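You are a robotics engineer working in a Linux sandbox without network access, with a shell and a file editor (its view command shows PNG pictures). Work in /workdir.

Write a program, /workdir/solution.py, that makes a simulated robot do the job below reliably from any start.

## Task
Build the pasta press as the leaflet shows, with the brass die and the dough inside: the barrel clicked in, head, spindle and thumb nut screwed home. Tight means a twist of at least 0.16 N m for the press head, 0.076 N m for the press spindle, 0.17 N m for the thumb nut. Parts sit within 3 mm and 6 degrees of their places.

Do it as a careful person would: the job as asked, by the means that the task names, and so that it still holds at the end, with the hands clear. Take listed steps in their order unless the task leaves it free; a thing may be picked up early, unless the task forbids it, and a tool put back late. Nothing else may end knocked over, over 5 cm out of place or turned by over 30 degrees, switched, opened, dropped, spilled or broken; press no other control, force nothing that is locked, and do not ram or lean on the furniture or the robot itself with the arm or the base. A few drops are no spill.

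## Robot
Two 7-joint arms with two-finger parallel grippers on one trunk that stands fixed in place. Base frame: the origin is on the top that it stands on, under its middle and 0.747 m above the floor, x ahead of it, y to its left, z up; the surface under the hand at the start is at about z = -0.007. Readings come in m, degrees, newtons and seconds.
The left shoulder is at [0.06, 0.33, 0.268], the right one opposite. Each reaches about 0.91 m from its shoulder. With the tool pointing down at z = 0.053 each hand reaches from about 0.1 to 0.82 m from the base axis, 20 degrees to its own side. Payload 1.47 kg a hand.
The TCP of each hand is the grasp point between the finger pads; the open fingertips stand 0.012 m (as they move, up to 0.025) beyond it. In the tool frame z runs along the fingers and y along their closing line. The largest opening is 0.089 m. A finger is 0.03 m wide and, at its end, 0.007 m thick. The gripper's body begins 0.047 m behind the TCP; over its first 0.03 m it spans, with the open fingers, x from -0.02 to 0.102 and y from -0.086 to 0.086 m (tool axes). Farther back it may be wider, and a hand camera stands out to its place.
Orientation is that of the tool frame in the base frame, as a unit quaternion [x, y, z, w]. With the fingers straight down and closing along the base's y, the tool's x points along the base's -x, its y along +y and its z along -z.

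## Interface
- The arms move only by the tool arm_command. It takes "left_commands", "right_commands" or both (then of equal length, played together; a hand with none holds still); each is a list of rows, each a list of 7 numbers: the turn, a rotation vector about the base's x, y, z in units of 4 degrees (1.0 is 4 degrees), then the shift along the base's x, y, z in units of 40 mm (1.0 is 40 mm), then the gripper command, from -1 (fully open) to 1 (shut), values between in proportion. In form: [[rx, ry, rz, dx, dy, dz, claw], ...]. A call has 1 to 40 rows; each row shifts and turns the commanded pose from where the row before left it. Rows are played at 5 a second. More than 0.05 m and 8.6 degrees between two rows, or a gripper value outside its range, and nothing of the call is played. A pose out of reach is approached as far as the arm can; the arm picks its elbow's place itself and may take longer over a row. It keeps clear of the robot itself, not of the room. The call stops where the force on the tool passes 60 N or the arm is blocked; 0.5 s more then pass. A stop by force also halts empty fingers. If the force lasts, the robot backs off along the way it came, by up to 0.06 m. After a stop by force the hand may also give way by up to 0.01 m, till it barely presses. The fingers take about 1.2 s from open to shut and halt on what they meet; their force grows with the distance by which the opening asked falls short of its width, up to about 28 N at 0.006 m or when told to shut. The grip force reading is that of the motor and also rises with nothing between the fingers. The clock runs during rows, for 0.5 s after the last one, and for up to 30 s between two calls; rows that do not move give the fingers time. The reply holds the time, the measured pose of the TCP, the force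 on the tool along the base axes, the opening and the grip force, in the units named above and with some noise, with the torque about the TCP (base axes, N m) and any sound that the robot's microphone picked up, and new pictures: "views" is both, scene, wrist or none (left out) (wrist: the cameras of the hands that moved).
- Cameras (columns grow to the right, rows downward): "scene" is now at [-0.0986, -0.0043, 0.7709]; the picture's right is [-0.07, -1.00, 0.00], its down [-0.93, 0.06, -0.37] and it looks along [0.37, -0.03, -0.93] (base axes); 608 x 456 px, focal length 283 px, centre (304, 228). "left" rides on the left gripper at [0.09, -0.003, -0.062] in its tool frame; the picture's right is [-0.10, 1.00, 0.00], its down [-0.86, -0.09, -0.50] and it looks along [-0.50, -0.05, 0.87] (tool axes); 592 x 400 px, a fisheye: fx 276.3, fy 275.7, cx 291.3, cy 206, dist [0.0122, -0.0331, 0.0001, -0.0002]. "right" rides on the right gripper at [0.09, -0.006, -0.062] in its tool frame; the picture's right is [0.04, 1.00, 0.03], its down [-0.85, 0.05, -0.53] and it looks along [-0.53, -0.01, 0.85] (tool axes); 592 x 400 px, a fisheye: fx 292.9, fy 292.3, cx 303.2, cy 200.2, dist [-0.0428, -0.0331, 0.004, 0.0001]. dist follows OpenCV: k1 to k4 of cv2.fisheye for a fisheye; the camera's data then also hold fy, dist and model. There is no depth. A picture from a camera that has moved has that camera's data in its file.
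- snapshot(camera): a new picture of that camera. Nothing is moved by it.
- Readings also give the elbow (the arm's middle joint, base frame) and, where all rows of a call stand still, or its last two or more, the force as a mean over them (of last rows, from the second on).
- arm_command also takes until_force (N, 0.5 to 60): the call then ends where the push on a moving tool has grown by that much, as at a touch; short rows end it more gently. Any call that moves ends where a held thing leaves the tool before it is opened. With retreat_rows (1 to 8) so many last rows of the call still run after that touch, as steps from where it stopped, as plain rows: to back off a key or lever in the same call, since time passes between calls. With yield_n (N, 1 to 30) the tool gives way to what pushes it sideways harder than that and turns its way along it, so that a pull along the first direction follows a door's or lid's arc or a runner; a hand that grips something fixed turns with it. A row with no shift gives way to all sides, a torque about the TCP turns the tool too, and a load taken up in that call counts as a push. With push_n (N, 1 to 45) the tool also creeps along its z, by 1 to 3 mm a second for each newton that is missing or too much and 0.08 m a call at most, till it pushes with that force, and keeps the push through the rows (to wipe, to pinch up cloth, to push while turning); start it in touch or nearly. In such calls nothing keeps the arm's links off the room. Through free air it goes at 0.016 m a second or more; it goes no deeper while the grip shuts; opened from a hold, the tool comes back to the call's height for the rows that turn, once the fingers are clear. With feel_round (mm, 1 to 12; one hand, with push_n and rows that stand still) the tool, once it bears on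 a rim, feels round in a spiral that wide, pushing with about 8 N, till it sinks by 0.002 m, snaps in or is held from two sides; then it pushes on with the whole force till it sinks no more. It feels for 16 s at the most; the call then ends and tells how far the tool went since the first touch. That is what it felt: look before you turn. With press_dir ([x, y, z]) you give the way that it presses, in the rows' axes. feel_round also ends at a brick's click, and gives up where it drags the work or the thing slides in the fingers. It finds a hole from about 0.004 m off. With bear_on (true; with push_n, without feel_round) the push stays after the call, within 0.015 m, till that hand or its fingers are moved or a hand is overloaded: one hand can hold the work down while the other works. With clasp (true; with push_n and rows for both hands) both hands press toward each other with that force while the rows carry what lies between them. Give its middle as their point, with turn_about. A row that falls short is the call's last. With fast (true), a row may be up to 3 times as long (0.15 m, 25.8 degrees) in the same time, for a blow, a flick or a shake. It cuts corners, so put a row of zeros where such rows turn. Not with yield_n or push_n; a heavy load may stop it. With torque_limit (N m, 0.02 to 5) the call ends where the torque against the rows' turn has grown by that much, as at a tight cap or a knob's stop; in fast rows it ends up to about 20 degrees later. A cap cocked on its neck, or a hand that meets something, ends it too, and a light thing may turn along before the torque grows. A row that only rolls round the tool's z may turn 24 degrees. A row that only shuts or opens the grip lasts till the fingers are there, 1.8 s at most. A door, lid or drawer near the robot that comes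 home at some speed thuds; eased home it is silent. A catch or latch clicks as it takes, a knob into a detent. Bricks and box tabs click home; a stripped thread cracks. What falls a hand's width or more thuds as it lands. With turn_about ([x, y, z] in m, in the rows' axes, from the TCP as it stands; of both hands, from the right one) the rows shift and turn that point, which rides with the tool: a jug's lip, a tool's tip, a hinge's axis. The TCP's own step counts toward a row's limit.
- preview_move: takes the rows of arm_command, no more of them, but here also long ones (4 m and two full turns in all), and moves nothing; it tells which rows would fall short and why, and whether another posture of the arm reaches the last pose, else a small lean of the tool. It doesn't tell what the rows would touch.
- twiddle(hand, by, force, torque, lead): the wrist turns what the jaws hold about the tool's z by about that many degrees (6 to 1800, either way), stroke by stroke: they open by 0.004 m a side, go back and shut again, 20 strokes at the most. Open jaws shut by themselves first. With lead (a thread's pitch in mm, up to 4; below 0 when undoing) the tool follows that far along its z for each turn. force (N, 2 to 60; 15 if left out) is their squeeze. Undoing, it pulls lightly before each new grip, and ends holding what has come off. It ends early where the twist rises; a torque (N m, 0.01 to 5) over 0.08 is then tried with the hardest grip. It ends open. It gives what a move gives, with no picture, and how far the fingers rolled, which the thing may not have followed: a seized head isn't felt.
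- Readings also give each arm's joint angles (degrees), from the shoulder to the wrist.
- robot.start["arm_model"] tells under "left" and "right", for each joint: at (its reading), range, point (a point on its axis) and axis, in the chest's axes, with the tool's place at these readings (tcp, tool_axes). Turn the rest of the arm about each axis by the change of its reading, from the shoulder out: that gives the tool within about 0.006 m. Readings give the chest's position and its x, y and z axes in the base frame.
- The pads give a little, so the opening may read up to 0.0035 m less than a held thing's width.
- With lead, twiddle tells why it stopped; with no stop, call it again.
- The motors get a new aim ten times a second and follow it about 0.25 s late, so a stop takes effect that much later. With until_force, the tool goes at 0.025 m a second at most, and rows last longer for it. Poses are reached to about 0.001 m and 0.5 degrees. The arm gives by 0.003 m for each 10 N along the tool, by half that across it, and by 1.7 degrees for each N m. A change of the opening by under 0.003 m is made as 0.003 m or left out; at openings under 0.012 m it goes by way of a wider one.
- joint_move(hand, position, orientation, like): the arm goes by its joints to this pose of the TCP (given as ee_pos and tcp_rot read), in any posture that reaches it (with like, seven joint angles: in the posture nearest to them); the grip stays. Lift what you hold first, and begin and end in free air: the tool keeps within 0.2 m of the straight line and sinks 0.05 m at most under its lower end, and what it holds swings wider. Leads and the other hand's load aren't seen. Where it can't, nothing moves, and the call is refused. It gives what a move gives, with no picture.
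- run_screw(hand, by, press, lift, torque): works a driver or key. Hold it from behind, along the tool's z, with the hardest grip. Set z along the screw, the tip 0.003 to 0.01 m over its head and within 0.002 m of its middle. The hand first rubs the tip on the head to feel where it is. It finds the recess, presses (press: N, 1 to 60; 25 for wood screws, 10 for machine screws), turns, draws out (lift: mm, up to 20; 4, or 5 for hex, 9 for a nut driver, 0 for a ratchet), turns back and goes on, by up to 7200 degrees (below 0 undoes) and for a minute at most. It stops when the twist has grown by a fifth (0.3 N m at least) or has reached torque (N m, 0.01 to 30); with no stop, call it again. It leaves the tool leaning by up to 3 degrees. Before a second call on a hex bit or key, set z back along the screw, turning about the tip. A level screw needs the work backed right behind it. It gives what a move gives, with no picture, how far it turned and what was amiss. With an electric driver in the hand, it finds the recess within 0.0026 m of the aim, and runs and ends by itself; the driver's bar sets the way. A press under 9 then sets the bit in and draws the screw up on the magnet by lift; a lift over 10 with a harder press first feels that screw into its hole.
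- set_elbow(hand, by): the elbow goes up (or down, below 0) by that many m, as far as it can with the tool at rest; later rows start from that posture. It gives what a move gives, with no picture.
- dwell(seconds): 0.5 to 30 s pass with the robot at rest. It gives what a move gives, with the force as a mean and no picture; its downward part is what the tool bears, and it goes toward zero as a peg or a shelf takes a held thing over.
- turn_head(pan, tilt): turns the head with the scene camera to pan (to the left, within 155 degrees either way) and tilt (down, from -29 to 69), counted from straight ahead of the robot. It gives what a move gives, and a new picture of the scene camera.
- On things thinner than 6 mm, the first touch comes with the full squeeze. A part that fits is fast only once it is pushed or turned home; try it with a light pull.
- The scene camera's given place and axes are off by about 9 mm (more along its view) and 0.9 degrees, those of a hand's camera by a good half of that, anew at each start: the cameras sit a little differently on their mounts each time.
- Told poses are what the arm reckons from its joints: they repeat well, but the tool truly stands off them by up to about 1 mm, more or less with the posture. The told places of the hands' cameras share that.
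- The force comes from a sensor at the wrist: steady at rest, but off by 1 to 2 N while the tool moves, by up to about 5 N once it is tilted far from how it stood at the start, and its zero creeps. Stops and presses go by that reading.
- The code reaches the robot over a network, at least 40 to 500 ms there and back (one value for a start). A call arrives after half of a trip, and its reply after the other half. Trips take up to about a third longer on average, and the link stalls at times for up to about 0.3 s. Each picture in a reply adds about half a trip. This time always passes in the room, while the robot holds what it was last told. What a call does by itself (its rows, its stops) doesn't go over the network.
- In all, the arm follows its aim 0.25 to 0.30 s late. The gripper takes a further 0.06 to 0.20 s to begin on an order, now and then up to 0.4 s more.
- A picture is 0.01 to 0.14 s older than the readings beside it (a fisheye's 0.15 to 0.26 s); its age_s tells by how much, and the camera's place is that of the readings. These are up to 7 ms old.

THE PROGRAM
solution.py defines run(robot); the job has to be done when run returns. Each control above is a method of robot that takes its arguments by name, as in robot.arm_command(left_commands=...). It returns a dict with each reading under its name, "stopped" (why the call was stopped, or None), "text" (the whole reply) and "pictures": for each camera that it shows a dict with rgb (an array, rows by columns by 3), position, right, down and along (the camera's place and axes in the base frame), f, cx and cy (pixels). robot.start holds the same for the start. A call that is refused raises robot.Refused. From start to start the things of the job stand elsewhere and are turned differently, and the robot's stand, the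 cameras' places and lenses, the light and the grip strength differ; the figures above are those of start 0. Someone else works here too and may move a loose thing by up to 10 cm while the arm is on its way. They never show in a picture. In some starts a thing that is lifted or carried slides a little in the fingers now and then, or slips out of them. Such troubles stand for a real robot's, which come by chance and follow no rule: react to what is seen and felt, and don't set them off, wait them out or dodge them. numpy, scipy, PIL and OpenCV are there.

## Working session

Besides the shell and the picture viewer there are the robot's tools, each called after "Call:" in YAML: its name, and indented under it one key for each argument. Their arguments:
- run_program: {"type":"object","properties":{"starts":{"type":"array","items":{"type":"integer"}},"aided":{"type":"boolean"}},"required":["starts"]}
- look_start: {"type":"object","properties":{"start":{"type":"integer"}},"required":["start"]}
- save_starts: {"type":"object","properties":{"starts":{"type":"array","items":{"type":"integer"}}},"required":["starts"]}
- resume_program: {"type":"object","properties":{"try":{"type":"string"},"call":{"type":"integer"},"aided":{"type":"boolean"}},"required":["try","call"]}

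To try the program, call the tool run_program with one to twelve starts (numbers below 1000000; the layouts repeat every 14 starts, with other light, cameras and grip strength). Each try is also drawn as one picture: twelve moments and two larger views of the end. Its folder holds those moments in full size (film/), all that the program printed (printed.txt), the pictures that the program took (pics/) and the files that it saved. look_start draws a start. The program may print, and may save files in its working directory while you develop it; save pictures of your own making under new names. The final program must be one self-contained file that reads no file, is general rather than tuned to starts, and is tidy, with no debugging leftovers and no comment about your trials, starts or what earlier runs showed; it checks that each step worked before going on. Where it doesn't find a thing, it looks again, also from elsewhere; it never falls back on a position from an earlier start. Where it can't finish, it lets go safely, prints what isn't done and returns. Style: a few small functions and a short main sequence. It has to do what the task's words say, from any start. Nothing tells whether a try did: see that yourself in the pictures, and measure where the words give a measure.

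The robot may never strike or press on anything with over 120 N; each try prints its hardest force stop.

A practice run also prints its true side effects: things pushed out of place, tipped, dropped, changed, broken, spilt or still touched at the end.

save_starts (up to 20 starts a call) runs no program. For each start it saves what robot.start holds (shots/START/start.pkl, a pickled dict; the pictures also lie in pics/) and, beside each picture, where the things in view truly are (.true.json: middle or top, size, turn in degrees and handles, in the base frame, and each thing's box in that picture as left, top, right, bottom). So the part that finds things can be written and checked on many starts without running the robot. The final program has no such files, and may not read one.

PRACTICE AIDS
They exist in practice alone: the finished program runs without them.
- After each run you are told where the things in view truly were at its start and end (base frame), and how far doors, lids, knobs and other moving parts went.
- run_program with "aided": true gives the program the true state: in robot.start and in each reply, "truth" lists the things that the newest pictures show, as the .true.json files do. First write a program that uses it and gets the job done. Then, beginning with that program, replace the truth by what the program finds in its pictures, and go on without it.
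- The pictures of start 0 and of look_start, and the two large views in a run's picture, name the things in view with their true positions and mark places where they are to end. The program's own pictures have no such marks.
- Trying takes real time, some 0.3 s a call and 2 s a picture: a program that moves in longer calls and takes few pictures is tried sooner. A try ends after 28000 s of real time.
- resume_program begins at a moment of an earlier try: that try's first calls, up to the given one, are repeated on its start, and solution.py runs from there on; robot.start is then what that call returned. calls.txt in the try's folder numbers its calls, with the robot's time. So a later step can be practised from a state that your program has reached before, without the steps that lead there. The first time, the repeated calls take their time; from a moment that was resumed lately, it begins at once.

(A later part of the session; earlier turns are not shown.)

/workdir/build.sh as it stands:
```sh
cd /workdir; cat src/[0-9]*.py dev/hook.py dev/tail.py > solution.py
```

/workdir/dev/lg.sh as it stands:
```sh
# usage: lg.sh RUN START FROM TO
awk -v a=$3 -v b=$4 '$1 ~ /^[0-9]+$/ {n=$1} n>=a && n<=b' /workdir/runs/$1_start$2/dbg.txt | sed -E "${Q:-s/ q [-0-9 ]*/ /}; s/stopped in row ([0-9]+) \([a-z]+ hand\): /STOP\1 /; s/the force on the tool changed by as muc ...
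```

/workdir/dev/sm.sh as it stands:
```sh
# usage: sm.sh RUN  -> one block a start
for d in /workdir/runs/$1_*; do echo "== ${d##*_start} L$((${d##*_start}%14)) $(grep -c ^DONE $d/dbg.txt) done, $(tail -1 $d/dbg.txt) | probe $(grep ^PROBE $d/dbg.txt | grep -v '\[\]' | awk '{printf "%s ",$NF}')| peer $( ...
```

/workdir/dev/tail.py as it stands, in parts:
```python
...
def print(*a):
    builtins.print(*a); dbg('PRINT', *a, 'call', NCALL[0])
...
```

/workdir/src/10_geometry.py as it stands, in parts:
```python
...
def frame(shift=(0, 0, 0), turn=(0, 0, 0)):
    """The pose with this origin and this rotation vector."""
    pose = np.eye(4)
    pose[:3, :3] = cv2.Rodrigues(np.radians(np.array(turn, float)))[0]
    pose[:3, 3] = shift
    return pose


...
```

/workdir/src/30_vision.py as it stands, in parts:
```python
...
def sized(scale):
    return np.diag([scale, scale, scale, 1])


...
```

```bash
cd /workdir; cat dev/env.py
```

```text
import pickle,time,sys,glob,os,copy
for f in sorted(glob.glob('/workdir/src/[0-9]*.py')): exec(compile(open(f).read(),f,'exec'))
np.set_printoptions(precision=2,suppress=True,linewidth=200)
sys.path.insert(0,'/workdir/dev'); from geo import tile
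def draw(view,shape,pose,cover=(),k=3,pad=12,size=None,text=''):
    pts,px,n=view.trace(inv(view.pose)@pose,shape,cover)
    x0,y0=int(max(px.real.min()-pad,0)),int(max(px.imag.min()-pad,0))
    im=view.lens['rgb'][y0:int(px.imag.max()+pad),x0:int(px.real.max()+pad),::-1]
    if im.size==0: return np.zeros((10,10,3),np.uint8)
    if size: k=size/max(im.shape[:2])
    im=cv2.resize(im,None,fx=k,fy=k,interpolation=cv2.INTER_CUBIC)
    for p in px: cv2.circle(im,(int((p.real-x0+.5)*k),int((p.imag-y0+.5)*k)),int(len(im)>200),(0,255,0),-1)
    im=im[::-1,::-1].copy() if 'dist' in view.lens else im
    cv2.putText(im,text,(2,12),0,.45,(0,255,255),1)
    return im
def dims(make,p0,obs,cover=(),w=3,its=6):
    """make(p)->shape; obs: list of (view,pose). Gauss-Newton on the dimensions."""
    p=np.array(p0,float)
    for it in range(its):
        J=[];R=[];W=[]
        for v,pose in obs:
            local=inv(v.pose)@pose; eye=inv(local)[:3,3]
            al=lambda q: np.vstack([e for s in make(q) for e in s.edges(eye)])[:,:3]
            A=al(p); pts,px,n=v.trace(local,make(p),cover)
            idx=norm(A[None]-pts[:,None],axis=2).argmin(1)
            f,t=nearest_edges(v,px,n,w)
            cols=[]
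            for e in np.eye(len(p)):
                B=al(p+1e-4*e)
                cols.append(((v.project(carry(local,B[idx]))-px)/n).real*1e4 if len(B)==len(A) else 0*t)
            J.append(np.transpose(cols));R.append(((px-f)/n).real);W.append(t)
        J=np.vstack(J);R=np.concatenate(R);W=np.concatenate(W)/(1+(R/(1.5 if it<3 else .7))**2)
        H=J.T*W@J; p-=np.linalg.solve(H+.3*np.eye(len(p)),J.T@(W*R))
    return p
import json
STARTS=sorted((int(d) for d in os.listdir('/workdir/shots')),key=lambda s:(s%14,s))
def shot(s):
    st=pickle.load(open(f'/workdir/shots/{s}/start.pkl','rb')); T={}
    for f in glob.glob(f'/workdir/shots/{s}/pics/*.true.json'):
        for t in json.load(open(f))['things']: T[t['name']]=t
    return st,T
cv2.setNumThreads(1)
from multiprocessing import Pool
def pmap(f,xs):
    with Pool(2) as P: return P.map(f,xs,1)
def load(d):
    L=pickle.load(open(d+'/log.pkl','rb')); T={}
    for r in L:
        for t in r.get('truth',[]): T.setdefault(t['name'],t)
    return L,T
SURV=sorted(glob.glob('/workdir/runs/02[67]_*'))
TN={'barrel':'press barrel','dough':'pasta dough','piston':'press piston','head':'press head','spindle':'press spindle','crank':'press crank'}
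def true_pose(kind,T,stand):
    t=T.get(TN.get(kind.name,kind.name))
    if t is None: return None
    S=norm(stand[:,0]); P=stance((t['centre'][0]*1e3,t['centre'][1]*1e3,stand[2,3]),t['yaw'])@sized(S)
    return P@frame((37,0,0)) if kind is CRANK else P
def survey_views(d,hands=('left','right'),pick=lambda vp:True):
    L,T=load(d); C=pickle.load(open('/workdir/tmp/cals.pkl','rb'))[d]
    V=[]
    for h in hands:
        for r in L:
            if h in C and 'vp' in r and h in r['pictures'] and pick(r['vp']):
                v=View(r['pictures'][h],C[h][1]); v.vp=r['vp']; v.h=h; V.append(v)
    return V,T,C
KIND={k.name:k for k in PARTS+[SPARE]}
def looks(run,tagpart=''):
    for d in sorted(glob.glob(f'/workdir/runs/{run}*')):
        for r in pickle.load(open(d+'/log.pkl','rb')):
            if 'mount' in r and tagpart in r['tag']:
                r['s']=d.split('start')[1]; yield r
def vw(r): return View(list(r['pictures'].values())[0],r['mount'])
def tr(r,kind): return {t['name']:t for t in r['truth']}.get(TN.get(kind.name,kind.name))
def tp(r,kind): return true_pose(kind,{t['name']:t for t in r['truth']},r['stand'])
```

```bash
cd /workdir && sh build.sh && OMP_NUM_THREADS=1 python -c "
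exec(open('dev/env.py').read())
S=1.05
held=frame((1,2,3),(5,40,10))@sized(S)
print(held[1,2]); held = frame(turn=np.degrees(held[1, 2]) * np.cross((0, 1, 0), held[:3, 2]) / S ** 2) @ held; print(held[1,2])
"; mkdir -p tmp/v3 && cp src/* tmp/v3/
```

```text
-0.02259618159227373
-6.977432779369179e-06
```

Call:
run_program:
  starts: [112,127,100,115,102,145,104,105,120,107,150,111]
  aided: true

```text
start 112: the program ran to its end; ended at 1281 s after 527 calls; force stops 0; side effects: none; picture: runs/033_start112/film.png
truly, at the start (base frame, m): brass die middle [0.109, 0.192, 0.002], turned -119.0 degrees; pasta dough middle [0.329, 0.203, 0.011], turned -66.0 degrees; press piston middle [0.27, 0.114, 0.004], turned -62.0 degrees; press crank middle [0.053, -0.2, 0.017], turned -90.0 degrees; press barrel middle [0.322, 0.007, 0.039], turned -89.0 degrees; press head middle [0.159, -0.15, 0.008], turned -77.0 degrees; press spindle middle [0.285, -0.176, 0.052], turned -122.0 degrees; thumb nut middle [0.188, -0.299, 0.001], turned -53.0 degrees; pasta press leaflet middle [0.5, -0.026, 0.125], turned -97.0 degrees; spindle block middle [0.285, -0.176, 0.01], turned -122.0 degrees; dowel middle [0.295, 0.411, 0.016], turned 178.0 degrees
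truly, at the end (base frame, m): press piston middle [0.206, -0.032, 0.149], turned -93.0 degrees; press crank middle [0.212, -0.071, 0.263], turned -80.0 degrees; press barrel middle [0.205, -0.031, 0.126], turned -91.0 degrees; press head middle [0.205, -0.031, 0.171], turned -128.0 degrees; press spindle middle [0.205, -0.031, 0.212], turned 13.0 degrees; thumb nut middle [0.205, -0.031, 0.26], turned -93.0 degrees; dowel middle [0.295, 0.411, 0.016], turned 178.0 degrees; dowel middle [0.248, 0.413, 0.016], turned 178.0 degrees; dowel middle [0.199, 0.414, 0.016], turned -2.0 degrees; dowel rest middle [0.223, 0.413, 0.004], turned -92.0 degrees; dowel middle [0.154, 0.415, 0.016], turned 178.0 degrees; spindle block middle [0.285, -0.176, 0.01], turned -122.0 degrees; pasta press leaflet middle [0.5, -0.026, 0.125], turned -97.0 degrees; steel die middle [0.1, 0.102, 0.002], turned -72.0 degrees; rack knob middle [0.163, 0.57, 0.012], turned -92.0 degrees

start 127: the program ran to its end; ended at 1343 s after 518 calls; force stops 0; side effects: none; picture: runs/033_start127/film.png
truly, at the start (base frame, m): brass die middle [0.426, 0.126, -0.001], turned 68.0 degrees; pasta dough middle [0.296, 0.342, 0.008], turned 45.0 degrees; press piston middle [0.431, 0.247, 0.001], turned 20.0 degrees; press crank middle [0.71, 0.399, 0.013], turned 25.0 degrees; press barrel middle [0.404, 0.327, 0.032], turned 70.0 degrees; press head middle [0.638, 0.262, 0.005], turned 68.0 degrees; press spindle middle [0.6, 0.458, 0.044], turned 17.0 degrees; thumb nut middle [0.511, 0.496, -0.001], turned 38.0 degrees; pasta press leaflet middle [0.379, 0.604, 0.121], turned 42.0 degrees
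truly, at the end (base frame, m): press crank middle [0.533, 0.334, 0.233], turned -26.0 degrees; press barrel middle [0.501, 0.35, 0.11], turned 43.0 degrees; press head middle [0.501, 0.35, 0.15], turned -97.0 degrees; press spindle middle [0.501, 0.35, 0.188], turned 66.0 degrees; thumb nut middle [0.501, 0.35, 0.23], turned 32.0 degrees; rack head middle [0.226, -0.149, 0.003], turned 133.0 degrees; spindle block middle [0.6, 0.458, 0.007], turned 17.0 degrees; pasta press leaflet middle [0.379, 0.604, 0.121], turned 42.0 degrees; steel die middle [0.48, 0.18, -0.001], turned 63.0 degrees
brass die: it is not where it was

start 100: the program ran to its end; ended at 1437 s after 740 calls; force stops 0; side effects: none; picture: runs/033_start100/film.png
truly, at the start (base frame, m): brass die middle [0.084, 0.201, 0.0], turned -66.0 degrees; pasta dough middle [0.272, 0.149, 0.01], turned -81.0 degrees; press piston middle [0.2, 0.201, 0.002], turned -96.0 degrees; press crank middle [0.057, -0.145, 0.016], turned -97.0 degrees; press barrel middle [0.24, 0.072, 0.037], turned -75.0 degrees; press head middle [0.14, -0.166, 0.007], turned -97.0 degrees; press spindle middle [0.271, -0.179, 0.05], turned -83.0 degrees; thumb nut middle [0.13, -0.268, 0.0], turned -107.0 degrees; dowel middle [0.299, 0.414, 0.013], turned -4.0 degrees; dowel middle [0.255, 0.417, 0.013], turned -4.0 degrees; pasta press leaflet middle [0.486, -0.022, 0.12], turned -101.0 degrees; dowel middle [0.21, 0.42, 0.013], turned -4.0 degrees; dowel rest middle [0.233, 0.418, 0.002], turned -94.0 degrees; dowel middle [0.165, 0.422, 0.013], turned -4.0 degrees; spindle block middle [0.271, -0.179, 0.009], turned -83.0 degrees; drying rack leaflet middle [0.536, 0.694, 0.12], turned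 -94.0 degrees
truly, at the end (base frame, m): press piston middle [0.199, -0.026, 0.147], turned -127.0 degrees; press crank middle [0.192, 0.016, 0.257], turned 97.0 degrees; press barrel middle [0.198, -0.026, 0.124], turned 87.0 degrees; press head middle [0.198, -0.026, 0.169], turned 117.0 degrees; press spindle middle [0.198, -0.026, 0.21], turned 7.0 degrees; thumb nut middle [0.13, -0.268, 0.0], turned -107.0 degrees; mill paddle middle [0.241, -0.464, 0.04], turned -64.0 degrees; spindle block middle [0.271, -0.179, 0.009], turned -83.0 degrees; pasta press leaflet middle [0.486, -0.022, 0.12], turned -101.0 degrees; sieve disk middle [0.101, -0.47, 0.004], turned -94.0 degrees
thumb nut: no hand gets there
thumb nut: no hand gets there
thumb nut: no hand gets there
thumb nut: no hand gets there
thumb nut: no hand gets there
thumb nut: no hand gets there

start 115: the program ran to its end; ended at 1647 s after 657 calls; force stops 0; side effects: pp dough broken; picture: runs/033_start115/film.png
truly, at the start (base frame, m): brass die middle [0.112, 0.221, 0.008], turned -66.0 degrees; pasta dough middle [0.348, 0.178, 0.017], turned -124.0 degrees; press piston middle [0.188, 0.217, 0.01], turned -115.0 degrees; press crank middle [0.049, -0.202, 0.022], turned -73.0 degrees; press barrel middle [0.213, 0.089, 0.042], turned -38.0 degrees; press head middle [0.144, -0.17, 0.014], turned -82.0 degrees; press spindle middle [0.253, -0.141, 0.055], turned -105.0 degrees; thumb nut middle [0.225, -0.271, 0.007], turned -66.0 degrees; pasta press leaflet middle [0.431, -0.152, 0.125], turned -88.0 degrees; dowel middle [0.29, 0.421, 0.023], turned 177.0 degrees; dowel middle [0.242, 0.424, 0.023], turned 177.0 degrees; dowel middle [0.193, 0.426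, 0.023], turned 177.0 degrees; dowel rest middle [0.216, 0.425, 0.011], turned -93.0 degrees; mill paddle middle [0.233, -0.457, 0.045], turned -63.0 degrees; dowel middle [0.141, 0.429, 0.023], turned -3.0 degrees; spindle block middle [0.253, -0.141, 0.016], turned -105.0 degrees
truly, at the end (base frame, m): press piston middle [0.187, -0.019, 0.147], turned -145.0 degrees; press crank middle [0.189, -0.057, 0.254], turned -87.0 degrees; press barrel middle [0.187, -0.019, 0.124], turned -93.0 degrees; press head middle [0.187, -0.019, 0.167], turned -25.0 degrees; press spindle middle [0.187, -0.019, 0.206], turned -176.0 degrees; thumb nut middle [0.187, -0.019, 0.251], turned 85.0 degrees; dowel middle [0.29, 0.421, 0.023], turned 177.0 degrees; dowel middle [0.242, 0.424, 0.023], turned 177.0 degrees; dowel middle [0.193, 0.426, 0.023], turned 177.0 degrees; dowel rest middle [0.216, 0.425, 0.011], turned -93.0 degrees; dowel middle [0.141, 0.429, 0.023], turned -3.0 degrees; spindle block middle [0.253, -0.141, 0.016], turned -105.0 degrees; pasta press leaflet middle [0.431, -0.152, 0.125], turned -88.0 degrees; steel die middle [0.084, 0.117, 0.008], turned -73.0 degrees; rack knob middle [0.159, 0.583, 0.019], turned -93.0 degrees
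barrel: it is not where it was
dough: it slipped out of the fingers

start 102: the program ran to its end; ended at 1462 s after 577 calls; force stops 0; side effects: none; picture: runs/033_start102/film.png
truly, at the start (base frame, m): brass die middle [0.231, 0.067, -0.002], turned -105.0 degrees; pasta dough middle [0.312, 0.098, 0.006], turned -121.0 degrees; press piston middle [0.187, 0.231, -0.001], turned -68.0 degrees; press crank middle [0.075, -0.216, 0.011], turned -62.0 degrees; press barrel middle [0.118, 0.014, 0.03], turned -71.0 degrees; press head middle [0.17, -0.175, 0.003], turned -120.0 degrees; press spindle middle [0.263, -0.205, 0.041], turned -119.0 degrees; thumb nut middle [0.078, -0.135, -0.003], turned -117.0 degrees; pasta press leaflet middle [0.445, -0.149, 0.126], turned -97.0 degrees; dowel middle [0.3, 0.411, 0.011], turned -4.0 degrees; spindle block middle [0.263, -0.205, 0.005], turned -119.0 degrees; dowel middle [0.256, 0.414, 0.011], turned -4.0 degrees; dowel middle [0.212, 0.417, 0.011], turned -4.0 degrees; dowel rest middle [0.235, 0.415, 0.0], turned -94.0 degrees; dowel middle [0.168, 0.42, 0.011], turned -4.0 degrees
truly, at the end (base frame, m): press piston middle [0.203, -0.028, 0.127], turned -97.0 degrees; press crank middle [0.197, 0.006, 0.226], turned 98.0 degrees; press barrel middle [0.203, -0.029, 0.106], turned -94.0 degrees; press head middle [0.203, -0.029, 0.146], turned 137.0 degrees; press spindle middle [0.203, -0.029, 0.182], turned -170.0 degrees; thumb nut middle [0.203, -0.029, 0.223], turned -175.0 degrees; dowel middle [0.3, 0.411, 0.011], turned -4.0 degrees; dowel middle [0.256, 0.414, 0.011], turned -4.0 degrees; dowel middle [0.212, 0.417, 0.011], turned -4.0 degrees; dowel rest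 middle [0.235, 0.415, 0.0], turned -94.0 degrees; dowel middle [0.168, 0.42, 0.011], turned -4.0 degrees; pasta press leaflet middle [0.445, -0.149, 0.126], turned -97.0 degrees; spindle block middle [0.262, -0.205, 0.005], turned -119.0 degrees; steel die middle [0.1, 0.108, -0.002], turned -74.0 degrees; rack knob middle [0.181, 0.574, 0.008], turned -94.0 degrees
brass die: it is not where it was

start 145: the program ran to its end; ended at 1357 s after 517 calls; force stops 0; side effects: none; picture: runs/033_start145/film.png
truly, at the start (base frame, m): brass die middle [0.465, 0.124, -0.001], turned 56.0 degrees; pasta dough middle [0.229, 0.347, 0.008], turned 25.0 degrees; press piston middle [0.334, 0.263, 0.001], turned 33.0 degrees; press crank middle [0.624, 0.312, 0.014], turned 82.0 degrees; press barrel middle [0.369, 0.428, 0.035], turned 64.0 degrees; press head middle [0.593, 0.473, 0.005], turned 47.0 degrees; press spindle middle [0.556, 0.563, 0.048], turned 40.0 degrees; thumb nut middle [0.64, 0.589, -0.002], turned 52.0 degrees; pasta press leaflet middle [0.294, 0.642, 0.127], turned 47.0 degrees; spindle block middle [0.556, 0.563, 0.007], turned 40.0 degrees; steel die middle [0.486, 0.223, -0.001], turned 68.0 degrees
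truly, at the end (base frame, m): press crank middle [0.526, 0.413, 0.256], turned 31.0 degrees; press barrel middle [0.492, 0.392, 0.121], turned 48.0 degrees; press head middle [0.492, 0.392, 0.166], turned 160.0 degrees; press spindle middle [0.492, 0.393, 0.206], turned 123.0 degrees; thumb nut middle [0.492, 0.393, 0.253], turned -21.0 degrees; rack head middle [0.263, -0.128, 0.003], turned 138.0 degrees; spindle block middle [0.556, 0.563, 0.007], turned 40.0 degrees; steel die middle [0.486, 0.223, -0.001], turned 68.0 degrees
barrel: it is not where it was

start 104: the program ran to its end; ended at 1220 s after 458 calls; force stops 0; side effects: none; picture: runs/033_start104/film.png
truly, at the start (base frame, m): brass die middle [0.037, -0.125, -0.001], turned -64.0 degrees; pasta dough middle [0.227, -0.145, 0.008], turned -83.0 degrees; press piston middle [0.124, -0.107, 0.001], turned -115.0 degrees; press crank middle [0.105, -0.57, 0.014], turned -64.0 degrees; press barrel middle [0.169, -0.229, 0.035], turned -57.0 degrees; press head middle [0.164, -0.456, 0.005], turned -107.0 degrees; press spindle middle [0.258, -0.459, 0.048], turned -103.0 degrees; thumb nut middle [0.283, -0.559, -0.002], turned -79.0 degrees; sieve disk middle [0.178, -0.81, 0.002], turned -84.0 degrees; pasta press leaflet middle [0.466, -0.331, 0.12], turned -94.0 degrees; mill paddle middle [0.316, -0.78, 0.037], turned -54.0 degrees; cross bar middle [0.082, -0.982, 0.0], turned 6.0 degrees; dowel middle [0.222, 0.095, 0.013], turned 6.0 degrees; dowel middle [0.174, 0.09, 0.013], turned 6.0 degrees; blue crock middle [0.279, -0.99, 0.038], turned -84.0 degrees
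truly, at the end (base frame, m): brass die middle [0.196, -0.355, 0.088], turned 146.0 degrees; pasta dough middle [0.196, -0.357, 0.114], turned -141.0 degrees; press piston middle [0.196, -0.355, 0.143], turned 155.0 degrees; press crank middle [0.233, -0.342, 0.255], turned 20.0 degrees; press barrel middle [0.196, -0.355, 0.12], turned -84.0 degrees; press head middle [0.196, -0.355, 0.164], turned -100.0 degrees; press spindle middle [0.196, -0.355, 0.205], turned 113.0 degrees; thumb nut middle [0.196, -0.355, 0.251], turned 142.0 degrees; drying rack leaflet middle [0.4, 0.413, 0.12], turned -84.0 degrees; spindle block middle [0.258, -0.459, 0.007], turned -103.0 degrees; dowel middle [0.222, 0.095, 0.013], turned 6.0 degrees; pasta press leaflet middle [0.466, -0.331, 0.12], turned -94.0 degrees; rack knob middle [0.07, 0.234, 0.01], turned -84.0 degrees; dowel middle [0.174, 0.09, 0.013], turned 6.0 degrees; steel die middle [0.073, -0.239, -0.001], turned -64.0 degrees

start 105: the program ran to its end; ended at 1483 s after 581 calls; force stops 0; side effects: none; picture: runs/033_start105/film.png
truly, at the start (base frame, m): brass die middle [0.064, 0.191, 0.006], turned -107.0 degrees; pasta dough middle [0.304, 0.184, 0.015], turned -104.0 degrees; press piston middle [0.182, 0.203, 0.008], turned -74.0 degrees; press crank middle [0.012, -0.116, 0.021], turned -76.0 degrees; press barrel middle [0.224, 0.068, 0.042], turned -79.0 degrees; press head middle [0.152, -0.168, 0.012], turned -85.0 degrees; press spindle middle [0.291, -0.196, 0.055], turned -84.0 degrees; thumb nut middle [0.212, -0.234, 0.005], turned -94.0 degrees; pasta press leaflet middle [0.481, 0.017, 0.126], turned -92.0 degrees; spindle block middle [0.291, -0.196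, 0.014], turned -84.0 degrees; dowel middle [0.274, 0.423, 0.019], turned -179.0 degrees; dowel middle [0.23, 0.422, 0.019], turned -179.0 degrees; dowel middle [0.183, 0.421, 0.019], turned 1.0 degrees; dowel rest middle [0.206, 0.422, 0.008], turned -89.0 degrees; dowel middle [0.14, 0.421, 0.019], turned -179.0 degrees
truly, at the end (base frame, m): press piston middle [0.206, -0.023, 0.152], turned -105.0 degrees; press crank middle [0.175, -0.048, 0.263], turned -141.0 degrees; press barrel middle [0.206, -0.023, 0.128], turned 91.0 degrees; press head middle [0.206, -0.023, 0.173], turned -33.0 degrees; press spindle middle [0.206, -0.023, 0.213], turned 41.0 degrees; thumb nut middle [0.206, -0.023, 0.26], turned 117.0 degrees; dowel middle [0.274, 0.423, 0.019], turned -179.0 degrees; dowel middle [0.23, 0.422, 0.019], turned -179.0 degrees; dowel middle [0.183, 0.421, 0.019], turned 1.0 degrees; dowel rest middle [0.206, 0.422, 0.008], turned -89.0 degrees; dowel middle [0.14, 0.421, 0.019], turned -179.0 degrees; pasta press leaflet middle [0.481, 0.017, 0.126], turned -92.0 degrees; steel die middle [0.095, 0.105, 0.006], turned -69.0 degrees; spindle block middle [0.291, -0.196, 0.014], turned -84.0 degrees
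crank: it has to be set down and taken anew

start 120: the program ran to its end; ended at 1251 s after 520 calls; force stops 0; side effects: none; picture: runs/033_start120/film.png
truly, at the start (base frame, m): brass die middle [0.032, 0.186, 0.003], turned -112.0 degrees; pasta dough middle [0.378, 0.098, 0.012], turned -89.0 degrees; press piston middle [0.1, 0.208, 0.005], turned -108.0 degrees; press crank middle [0.06, -0.117, 0.018], turned -70.0 degrees; press barrel middle [0.206, 0.084, 0.039], turned -74.0 degrees; press head middle [0.141, -0.179, 0.009], turned -108.0 degrees; press spindle middle [0.318, -0.166, 0.052], turned -109.0 degrees; thumb nut middle [0.229, -0.271, 0.002], turned -110.0 degrees; pasta press leaflet middle [0.513, 0.024, 0.127], turned -97.0 degrees; dowel middle [0.316, 0.392, 0.016], turned 173.0 degrees; dowel middle [0.271, 0.397, 0.016], turned 173.0 degrees; spindle block middle [0.318, -0.166, 0.011], turned -109.0 degrees; dowel middle [0.226, 0.402, 0.016], turned 173.0 degrees; dowel rest middle [0.247, 0.4, 0.005], turned -97.0 degrees; dowel middle [0.181, 0.407, 0.016], turned 173.0 degrees; steel die middle [0.097, 0.1, 0.003], turned -77.0 degrees
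truly, at the end (base frame, m): press piston middle [0.191, -0.042, 0.148], turned -110.0 degrees; press crank middle [0.221, -0.016, 0.259], turned 41.0 degrees; press barrel middle [0.191, -0.042, 0.125], turned 83.0 degrees; press head middle [0.191, -0.042, 0.169], turned 102.0 degrees; press spindle middle [0.191, -0.042, 0.21], turned -137.0 degrees; thumb nut middle [0.191, -0.042, 0.256], turned -170.0 degrees; dowel middle [0.316, 0.392, 0.016], turned 173.0 degrees; dowel middle [0.271, 0.397, 0.016], turned 173.0 degrees; dowel middle [0.226, 0.402, 0.016], turned 173.0 degrees; dowel rest middle [0.247, 0.4, 0.005], turned -97.0 degrees; dowel middle [0.181, 0.407, 0.016], turned 173.0 degrees; rack knob middle [0.2, 0.561, 0.014], turned -97.0 degrees; spindle block middle [0.318, -0.166, 0.011], turned -109.0 degrees; pasta press leaflet middle [0.513, 0.024, 0.127], turned -97.0 degrees; steel die middle [0.097, 0.1, 0.003], turned -77.0 degrees

start 107: the program ran to its end; ended at 1280 s after 524 calls; force stops 0; side effects: none; picture: runs/033_start107/film.png
truly, at the start (base frame, m): brass die middle [0.06, 0.193, 0.005], turned -76.0 degrees; pasta dough middle [0.227, 0.108, 0.014], turned -94.0 degrees; press piston middle [0.167, 0.13, 0.007], turned -127.0 degrees; press crank middle [0.117, -0.186, 0.02], turned -92.0 degrees; press barrel middle [0.101, 0.028, 0.04], turned -78.0 degrees; press head middle [0.092, -0.071, 0.011], turned -77.0 degrees; press spindle middle [0.256, -0.161, 0.053], turned -64.0 degrees; thumb nut middle [0.171, -0.273, 0.004], turned -81.0 degrees; pasta press leaflet middle [0.454, -0.008, 0.139], turned -86.0 degrees; spindle block middle [0.256, -0.161, 0.013], turned -64.0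 degrees; dowel middle [0.281, 0.433, 0.018], turned 180.0 degrees; dowel middle [0.236, 0.433, 0.018], turned 180.0 degrees; dowel middle [0.192, 0.433, 0.018], turned 180.0 degrees; dowel rest middle [0.213, 0.433, 0.007], turned -90.0 degrees; dowel middle [0.147, 0.433, 0.018], turned 180.0 degrees
truly, at the end (base frame, m): press piston middle [0.206, -0.011, 0.148], turned 172.0 degrees; press crank middle [0.204, -0.05, 0.257], turned -94.0 degrees; press barrel middle [0.206, -0.012, 0.125], turned -90.0 degrees; press head middle [0.206, -0.012, 0.168], turned -37.0 degrees; press spindle middle [0.206, -0.012, 0.209], turned 88.0 degrees; thumb nut middle [0.206, -0.012, 0.254], turned -140.0 degrees; dowel middle [0.281, 0.433, 0.018], turned 180.0 degrees; dowel middle [0.236, 0.433, 0.018], turned 180.0 degrees; dowel middle [0.192, 0.433, 0.018], turned 180.0 degrees; dowel rest middle [0.213, 0.433, 0.007], turned -90.0 degrees; dowel middle [0.147, 0.433, 0.018], turned 180.0 degrees; pasta press leaflet middle [0.454, -0.008, 0.139], turned -86.0 degrees; spindle block middle [0.256, -0.161, 0.013], turned -64.0 degrees; steel die middle [0.097, 0.119, 0.005], turned -70.0 degrees

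start 150: the program ran to its end; ended at 1951 s after 743 calls; force stops 1, the hardest at 68 N; side effects: the hand isn't clear of pp barrel; picture: runs/033_start150/film.png
truly, at the start (base frame, m): brass die middle [0.494, 0.088, 0.001], turned 40.0 degrees; pasta dough middle [0.348, 0.266, 0.011], turned 32.0 degrees; press piston middle [0.427, 0.154, 0.003], turned 15.0 degrees; press crank middle [0.757, 0.372, 0.017], turned 44.0 degrees; press barrel middle [0.425, 0.308, 0.038], turned 55.0 degrees; press head middle [0.626, 0.29, 0.007], turned 6.0 degrees; press spindle middle [0.629, 0.437, 0.052], turned 73.0 degrees; thumb nut middle [0.666, 0.517, 0.0], turned 14.0 degrees; pasta press leaflet middle [0.394, 0.597, 0.12], turned 62.0 degrees; rack head middle [0.262, -0.148, 0.005], turned 134.0 degrees
truly, at the end (base frame, m): press barrel middle [0.526, 0.356, 0.127], turned -135.0 degrees; press head middle [0.526, 0.356, 0.173], turned 36.0 degrees; press spindle middle [0.526, 0.356, 0.215], turned 172.0 degrees; steel die middle [0.517, 0.187, 0.001], turned 60.0 degrees; spindle block middle [0.629, 0.437, 0.01], turned 73.0 degrees; pasta press leaflet middle [0.394, 0.597, 0.12], turned 62.0 degrees; rack head middle [0.262, -0.148, 0.005], turned 134.0 degrees; dowel middle [0.218, 0.033, 0.014], turned 134.0 degrees; dowel middle [0.249, 0.002, 0.014], turned -46.0 degrees; dowel middle [0.186, 0.066, 0.014], turned 134.0 degrees; dowel rest middle [0.202, 0.05, 0.003], turned 44.0 degrees; dowel middle [0.154, 0.099, 0.014], turned 134.0 degrees; rack knob middle [0.136, -0.104, 0.011], turned 44.0 degrees
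thumb nut: it did not screw home
thumb nut: no hand gets there
thumb nut: no hand gets there
thumb nut: the fingers did not take it
thumb nut: no hand gets there
thumb nut: no hand gets there

start 111: the program ran to its end; ended at 1776 s after 755 calls; force stops 0; side effects: none; picture: runs/033_start111/film.png
truly, at the start (base frame, m): brass die middle [0.177, -0.073, -0.001], turned -77.0 degrees; pasta dough middle [0.258, -0.152, 0.008], turned -80.0 degrees; press piston middle [0.091, -0.159, 0.001], turned -66.0 degrees; press crank middle [0.054, -0.484, 0.014], turned -89.0 degrees; press barrel middle [0.227, -0.243, 0.034], turned -55.0 degrees; press head middle [0.187, -0.507, 0.005], turned -62.0 degrees; press spindle middle [0.285, -0.456, 0.047], turned -107.0 degrees; thumb nut middle [0.156, -0.607, -0.001], turned -75.0 degrees; sieve disk middle [0.182, -0.81, 0.002], turned -84.0 degrees; dowel middle [0.225, 0.094, 0.012], turned 6.0 degrees; mill paddle middle [0.319, -0.781, 0.04], turned -54.0 degrees; cross bar middle [0.084, -0.981, 0.0], turned 6.0 degrees; dowel middle [0.182, 0.09, 0.012], turned 6.0 degrees; pasta press leaflet middle [0.485, -0.391, 0.135], turned -73.0 degrees
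truly, at the end (base frame, m): brass die middle [0.203, -0.355, 0.087], turned -170.0 degrees; pasta dough middle [0.204, -0.354, 0.112], turned 132.0 degrees; press crank middle [0.242, -0.34, 0.245], turned 21.0 degrees; press barrel middle [0.204, -0.355, 0.118], turned -84.0 degrees; press head middle [0.204, -0.355, 0.161], turned -99.0 degrees; press spindle middle [0.204, -0.355, 0.2], turned -68.0 degrees; thumb nut middle [0.243, -0.562, 0.004], turned 10.0 degrees; spindle block middle [0.285, -0.456, 0.007], turned -107.0 degrees; mill paddle middle [0.319, -0.781, 0.04], turned -54.0 degrees; drying rack leaflet middle [0.413, 0.411, 0.135], turned -84.0 degrees; sieve disk middle [0.182, -0.81, 0.002], turned -84.0 degrees; pasta press leaflet middle [0.485, -0.391, 0.135], turned -73.0 degrees; dowel middle [0.225, 0.094, 0.012], turned 6.0 degrees; steel die middle [0.081, -0.238, -0.001], turned -64.0 degrees; rack knob middle [0.081, 0.235, 0.008], turned -84.0 degrees; dowel middle [0.182, 0.09, 0.012], turned 6.0 degrees
piston: it slipped out of the fingers
thumb nut: it slipped out of the fingers
thumb nut: it slipped out of the fingers
thumb nut: it is not where it was
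thumb nut: it is not where it was
thumb nut: it is not where it was
thumb nut: it is not where it was
```

```bash
cd /workdir && sh dev/sm.sh 033
```

```text
== 100 L2 7 done, real 1498 cpu 150 | probe 0.1 0.0 11.6 -0.2 -0.1 | peer 0.00 0.36 0.15 0.01 | 0.43 0.56 | rubs 1
PRINT thumb nut: no hand gets there call 503
PRINT thumb nut: no hand gets there call 550
PRINT thumb nut: no hand gets there call 597
PRINT thumb nut: no hand gets there call 644
PRINT thumb nut: no hand gets there call 691
PRINT thumb nut: no hand gets there call 738
CRASH Trouble('the thumb nut and the parts after it are not fitted') run:1179 run:1139 install:1133
== 102 L4 8 done, real 1633 cpu 161 | probe -0.3 0.4 7.1 0.0 -0.4 -0.2 | peer 0.00 0.42 0.19 0.05 | 0.50 0.63 | rubs 1
PRINT brass die: it is not where it was call 184
   held head (203.2 -29.5 162.6 h25.8 t0.2) TRUE 203 -30 z162..188 yaw -94 tilt 0 SLID [ 0.8  0.1 -2.7] [-0.   0.1 -0. ] call 390
== 104 L6 8 done, real 1320 cpu 86 | probe 0.3 0.9 26.8 0.2 3.4 0.4 0.6 | peer 0.07 0.48 0.22 0.07 | 0.49 0.61 | rubs 1
== 105 L7 8 done, real 1665 cpu 198 | probe 0.1 0.2 0.6 0.1 0.3 0.0 | peer 0.04 0.37 0.19 0.05 | 0.47 0.46 | rubs 0
PRINT crank: it has to be set down and taken anew call 455
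== 107 L9 8 done, real 1505 cpu 122 | probe -0.6 0.0 1.9 0.6 0.6 0.9 | peer 0.01 0.39 0.13 0.01 | 0.44 0.50 | rubs 2
== 111 L13 7 done, real 1767 cpu 222 | probe 0.1 0.0 20.9 0.1 0.0 | peer 0.02 0.41 0.21 0.04 | 0.47 0.59 | rubs 2
   held dough (207.1 -356.2 176.5 h-143.7 t1.0) TRUE 206 -356 z176..211 yaw 131 tilt 0 SLID [ 2.3 -0.1 -4.4] [-0.  -0.9 -0. ] call 182
PRINT piston: it slipped out of the fingers call 210
PRINT thumb nut: it slipped out of the fingers call 477
PRINT thumb nut: it slipped out of the fingers call 540
PRINT thumb nut: it is not where it was call 593
PRINT thumb nut: it is not where it was call 645
PRINT thumb nut: it is not where it was call 699
PRINT thumb nut: it is not where it was call 753
CRASH Trouble('the thumb nut and the parts after it are not fitted') run:1179 run:1139 install:1133
== 112 L0 8 done, real 1483 cpu 121 | probe -0.2 0.4 26.4 0.1 0.3 0.4 | peer 0.07 0.48 0.19 0.06 | 0.49 0.46 | rubs 2
   held crank (53.4 -239.4 21.6 h-89.7 t5.3) TRUE 53 -201 z28..76 yaw -89 tilt 0 SLID [ 2.9 -0.4 -6.5] [-0.1 -5.2 -0. ] call 447
== 115 L3 8 done, real 1937 cpu 291 | probe -0.5 0.7 23.4 0.4 0.9 0.8 | peer 0.00 0.43 0.16 0.02 | 0.48 0.52 | rubs 4
PRINT barrel: it is not where it was call 143
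PRINT dough: it slipped out of the fingers call 298
== 120 L8 8 done, real 1481 cpu 129 | probe 0.3 -0.5 21.8 0.3 0.4 0.4 | peer -0.04 0.38 0.16 0.01 | 0.49 0.61 | rubs 1
   held crank (245.9 13.1 275.0 h45.4 t5.6) TRUE 221 -13 z275..330 yaw 45 tilt 5 SLID [-0.5  0.1 -5.6] [ 0.9  5.4 -0.1] call 446
== 127 L1 8 done, real 1527 cpu 157 | probe -0.2 0.7 20.4 -0.3 -0.6 -0.5 | peer 0.05 0.42 0.21 0.02 | 0.50 0.60 | rubs 1
PRINT brass die: it is not where it was call 137
== 145 L5 8 done, real 1686 cpu 258 | probe -0.0 0.4 19.2 -0.1 -0.0 -0.2 | peer 0.02 0.36 0.18 0.04 | 0.47 0.59 | rubs 1
PRINT barrel: it is not where it was call 86
== 150 L10 7 done, real 2015 cpu 203 | probe 0.1 -0.4 21.6 1.6 2.6 2.7 2.8 2.7 | peer -0.05 0.33 0.17 0.00 | 0.47 0.58 | rubs 2
   held brass die (527.1 356.9 190.3 h-165.9 t-2.6) TRUE 526 357 z192..209 yaw 100 tilt 0 SLID [-0.7  0.6 -1.5] [0.1 2.6 0. ] call 135
PRINT thumb nut: it did not screw home call 500
PRINT thumb nut: no hand gets there call 548
PRINT thumb nut: no hand gets there call 586
PRINT thumb nut: the fingers did not take it call 648
PRINT thumb nut: no hand gets there call 693
PRINT thumb nut: no hand gets there call 741
CRASH Trouble('the thumb nut and the parts after it are not fitted') run:1179 run:1139 install:1133
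```

```bash
cd /workdir; W=190 sh dev/lg.sh 033 115 283 375 | grep -v "tour/\|travel/swing\|rise/move" | head -90
```

```text
PEER brass die 0.43
DONE brass die (186.7 -18.5 85.8 h87.3 t0.0) TRUE 187 -19 z86..102 yaw -106 tilt 0
STEP dough call 285
286 grip/rest r t607 (339.8 -330.0 320.0 h-0.1 t-0.0) F 0.24 -0.65 0.32 w49.6 0.1 
287 grip/rest l t609 (186.8 -18.7 320.2 h-70.0 t0.2) F -0.19 0.21 -0.64 w48.4 0.1 
290 fetch/move l t617 (347.1 181.7 130.1 h-52.4 t-0.3) F -0.03 0.25 -0.86 w48.4 0.0 
   sight dough (347.0 178.9 -1.0 h-2.7 t0.0) TRUE 348 178 z0..34 yaw -124 tilt 0 like 0.90
292 lower/move l t620 (347.5 179.7 130.1 h-52.9 t-0.3) F -0.09 0.21 -0.46 w48.4 0.1 
293 lower/feel l t625 (347.1 180.0 38.1 h-53.0 t0.3) F 0.03 0.12 -0.45 w48.4 0.2 
   sight dough (347.0 179.1 -0.8 h-2.7 t0.0) TRUE 348 178 z0..34 yaw -124 tilt 0 like 0.82
295 lower/move l t628 (347.2 178.7 38.2 h-52.5 t-0.3) F 0.02 0.12 -0.45 w48.4 0.0 
296 lower/feel l t630 (346.6 179.6 15.7 h-53.0 t0.3) F -0.05 0.13 -0.34 w48.4 0.0 
   sight dough (347.1 179.0 -0.5 h-2.7 t0.0) TRUE 348 178 z0..34 yaw -124 tilt 0 like 0.66
298 grip/rest l t634 (346.8 179.6 16.0 h-53.0 t0.3) F -0.07 0.21 -0.05 w29.2 5.5 STOP3 the held thing left the tool
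PRINT dough: it slipped out of the fingers call 298
299 grip/rest l t636 (346.7 179.6 16.0 h-53.0 t0.3) F -0.07 0.23 -0.28 w43.6 0.0 
300 let_go/move l t638 (346.7 179.5 61.3 h-53.0 t0.3) F -0.04 0.19 -0.55 w43.6 0.0 
301 grip/rest l t640 (346.7 179.6 61.1 h-53.0 t0.3) F -0.01 0.25 -0.7 w88.8 0.1 
SPOT piston 185 218 0.84; thumb nut 227 -271 0.73; dough 346 179 0.70; head 145 -172 0.66; spindle 254 -140 0.56; crank 59 -239 0.52; steel die 82 115 0.71;
327 grip/rest l t700 (187.2 -18.6 319.9 h79.9 t0.0) F 0.1 0.2 -0.43 w88.8 0.0 
330 lower/move l t706 (346.2 179.6 138.9 h-0.2 t-0.3) F 0.51 0.04 -0.6 w88.8 0.1 
331 lower/feel l t709 (346.4 180.3 88.0 h-0.1 t-0.3) F 0.14 0.12 -0.49 w88.8 0.0 
336 lower/move l t719 (346.8 179.7 139.0 h119.8 t0.1) F 0.33 0.07 -0.82 w88.8 0.0 
337 lower/feel l t723 (345.8 180.0 88.2 h120.4 t0.5) F 0.31 0.22 -0.4 w88.8 0.0 
342 lower/move l t735 (346.1 180.2 138.6 h-119.7 t0.1) F 0.6 -0.02 -0.94 w88.8 0.0 
343 lower/feel l t738 (346.4 180.1 88.9 h-120.3 t0.1) F 0.34 0.03 -0.45 w88.8 0.1 
IDENT dough 0.47 (346.1 177.5 -0.7 h-2.7 t0.0) TRUE 348 178 z0..34 yaw -124 tilt 0
345 grip/rest r t742 (339.8 -330.0 320.0 h-0.1 t-0.0) F 0.31 -1.0 0.16 w49.6 0.0 
346 grip/rest l t744 (346.5 180.1 89.0 h-120.3 t0.1) F 0.23 0.08 -0.39 w48.8 0.1 
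351 fetch/move l t755 (345.8 177.5 129.1 h-52.7 t-0.3) F 0.49 -0.19 -0.77 w48.8 0.1 
   sight dough (348.7 179.5 -0.8 h-2.7 t0.0) TRUE 348 178 z0..34 yaw -124 tilt 0 like 0.60
353 lower/move l t758 (348.8 179.8 129.6 h-52.7 t0.3) F 0.22 -0.04 -0.56 w48.8 0.0 
354 lower/feel l t763 (349.0 179.7 38.6 h-52.7 t0.3) F 0.16 0.14 -0.57 w48.8 0.1 
   sight dough (348.7 179.6 -0.7 h-2.7 t0.0) TRUE 348 178 z0..34 yaw -124 tilt 0 like 0.52
356 lower/move l t765 (349.0 179.5 38.7 h-52.7 t0.3) F 0.16 0.18 -0.45 w48.8 0.0 
357 lower/feel l t767 (348.4 179.3 14.8 h-52.7 t-0.1) F 0.26 0.01 -0.52 w48.8 0.0 
   sight dough (348.6 179.7 -0.3 h-2.7 t0.0) TRUE 348 178 z0..34 yaw -124 tilt 0 like 0.43
359 grip/rest l t770 (348.5 179.3 14.9 h-52.7 t-0.1) F 0.05 -0.12 -0.29 w28.0 2.6 
360 fetch/move l t773 (348.4 179.9 50.3 h-52.7 t-0.1) F 0.04 0.09 -1.01 w28.0 2.9 
   held dough (348.3 180.2 35.0 h-2.7 t-0.1) TRUE 348 179 z34..69 yaw -124 tilt 0
362 hop/swing l t775 (336.2 139.2 50.1 h-57.5 t-0.1) F 0.0 0.0 -1.2 w28.0 3.0 
363 hop/swing l t776 (318.5 100.3 49.9 h-62.5 t-0.1) F 0.2 0.0 -1.0 w28.0 2.7 
364 hop/swing l t778 (293.6 63.3 49.7 h-67.7 t-0.1) F 0.2 0.0 -1.0 w28.0 2.4 
365 hop/move l t780 (293.5 63.1 139.9 h-67.7 t-0.2) F -0.06 0.38 -0.92 w28.0 2.7 
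366 hop/swing l t781 (262.4 30.7 139.6 h-72.8 t0.1) F 0.0 0.1 -1.1 w28.0 2.5 
367 hop/move l t783 (262.5 31.1 199.5 h-72.6 t-0.1) F -0.06 0.1 -0.89 w28.0 2.4 
368 hop/swing l t784 (227.1 2.9 199.4 h-77.8 t-0.1) F 0.1 0.0 -1.0 w28.0 2.9 
369 hop/swing l t785 (186.8 -18.4 199.4 h-82.7 t0.0) F 0.1 0.4 -0.6 w28.0 2.9 
371 enter/move l t786 (187.0 -19.3 202.8 h-82.7 t-0.1) F 0.23 0.03 -1.08 w28.0 2.8 
   held dough (186.8 -19.0 187.7 h-32.7 t0.1) TRUE 187 -20 z187..221 yaw -154 tilt 0
373 enter/move l t789 (186.8 -18.9 194.4 h-82.7 t-0.1) F 0.25 -0.07 -0.97 w28.0 2.3 
374 enter/feel l t792 (186.7 -18.8 172.5 h-82.6 t-0.1) F 0.0 -0.1 -1.14 w28.0 2.0 
375 grip/rest l t794 (186.8 -18.8 172.6 h-82.7 t-0.4) F 0.17 0.01 -0.75 w41.6 0.1 
```

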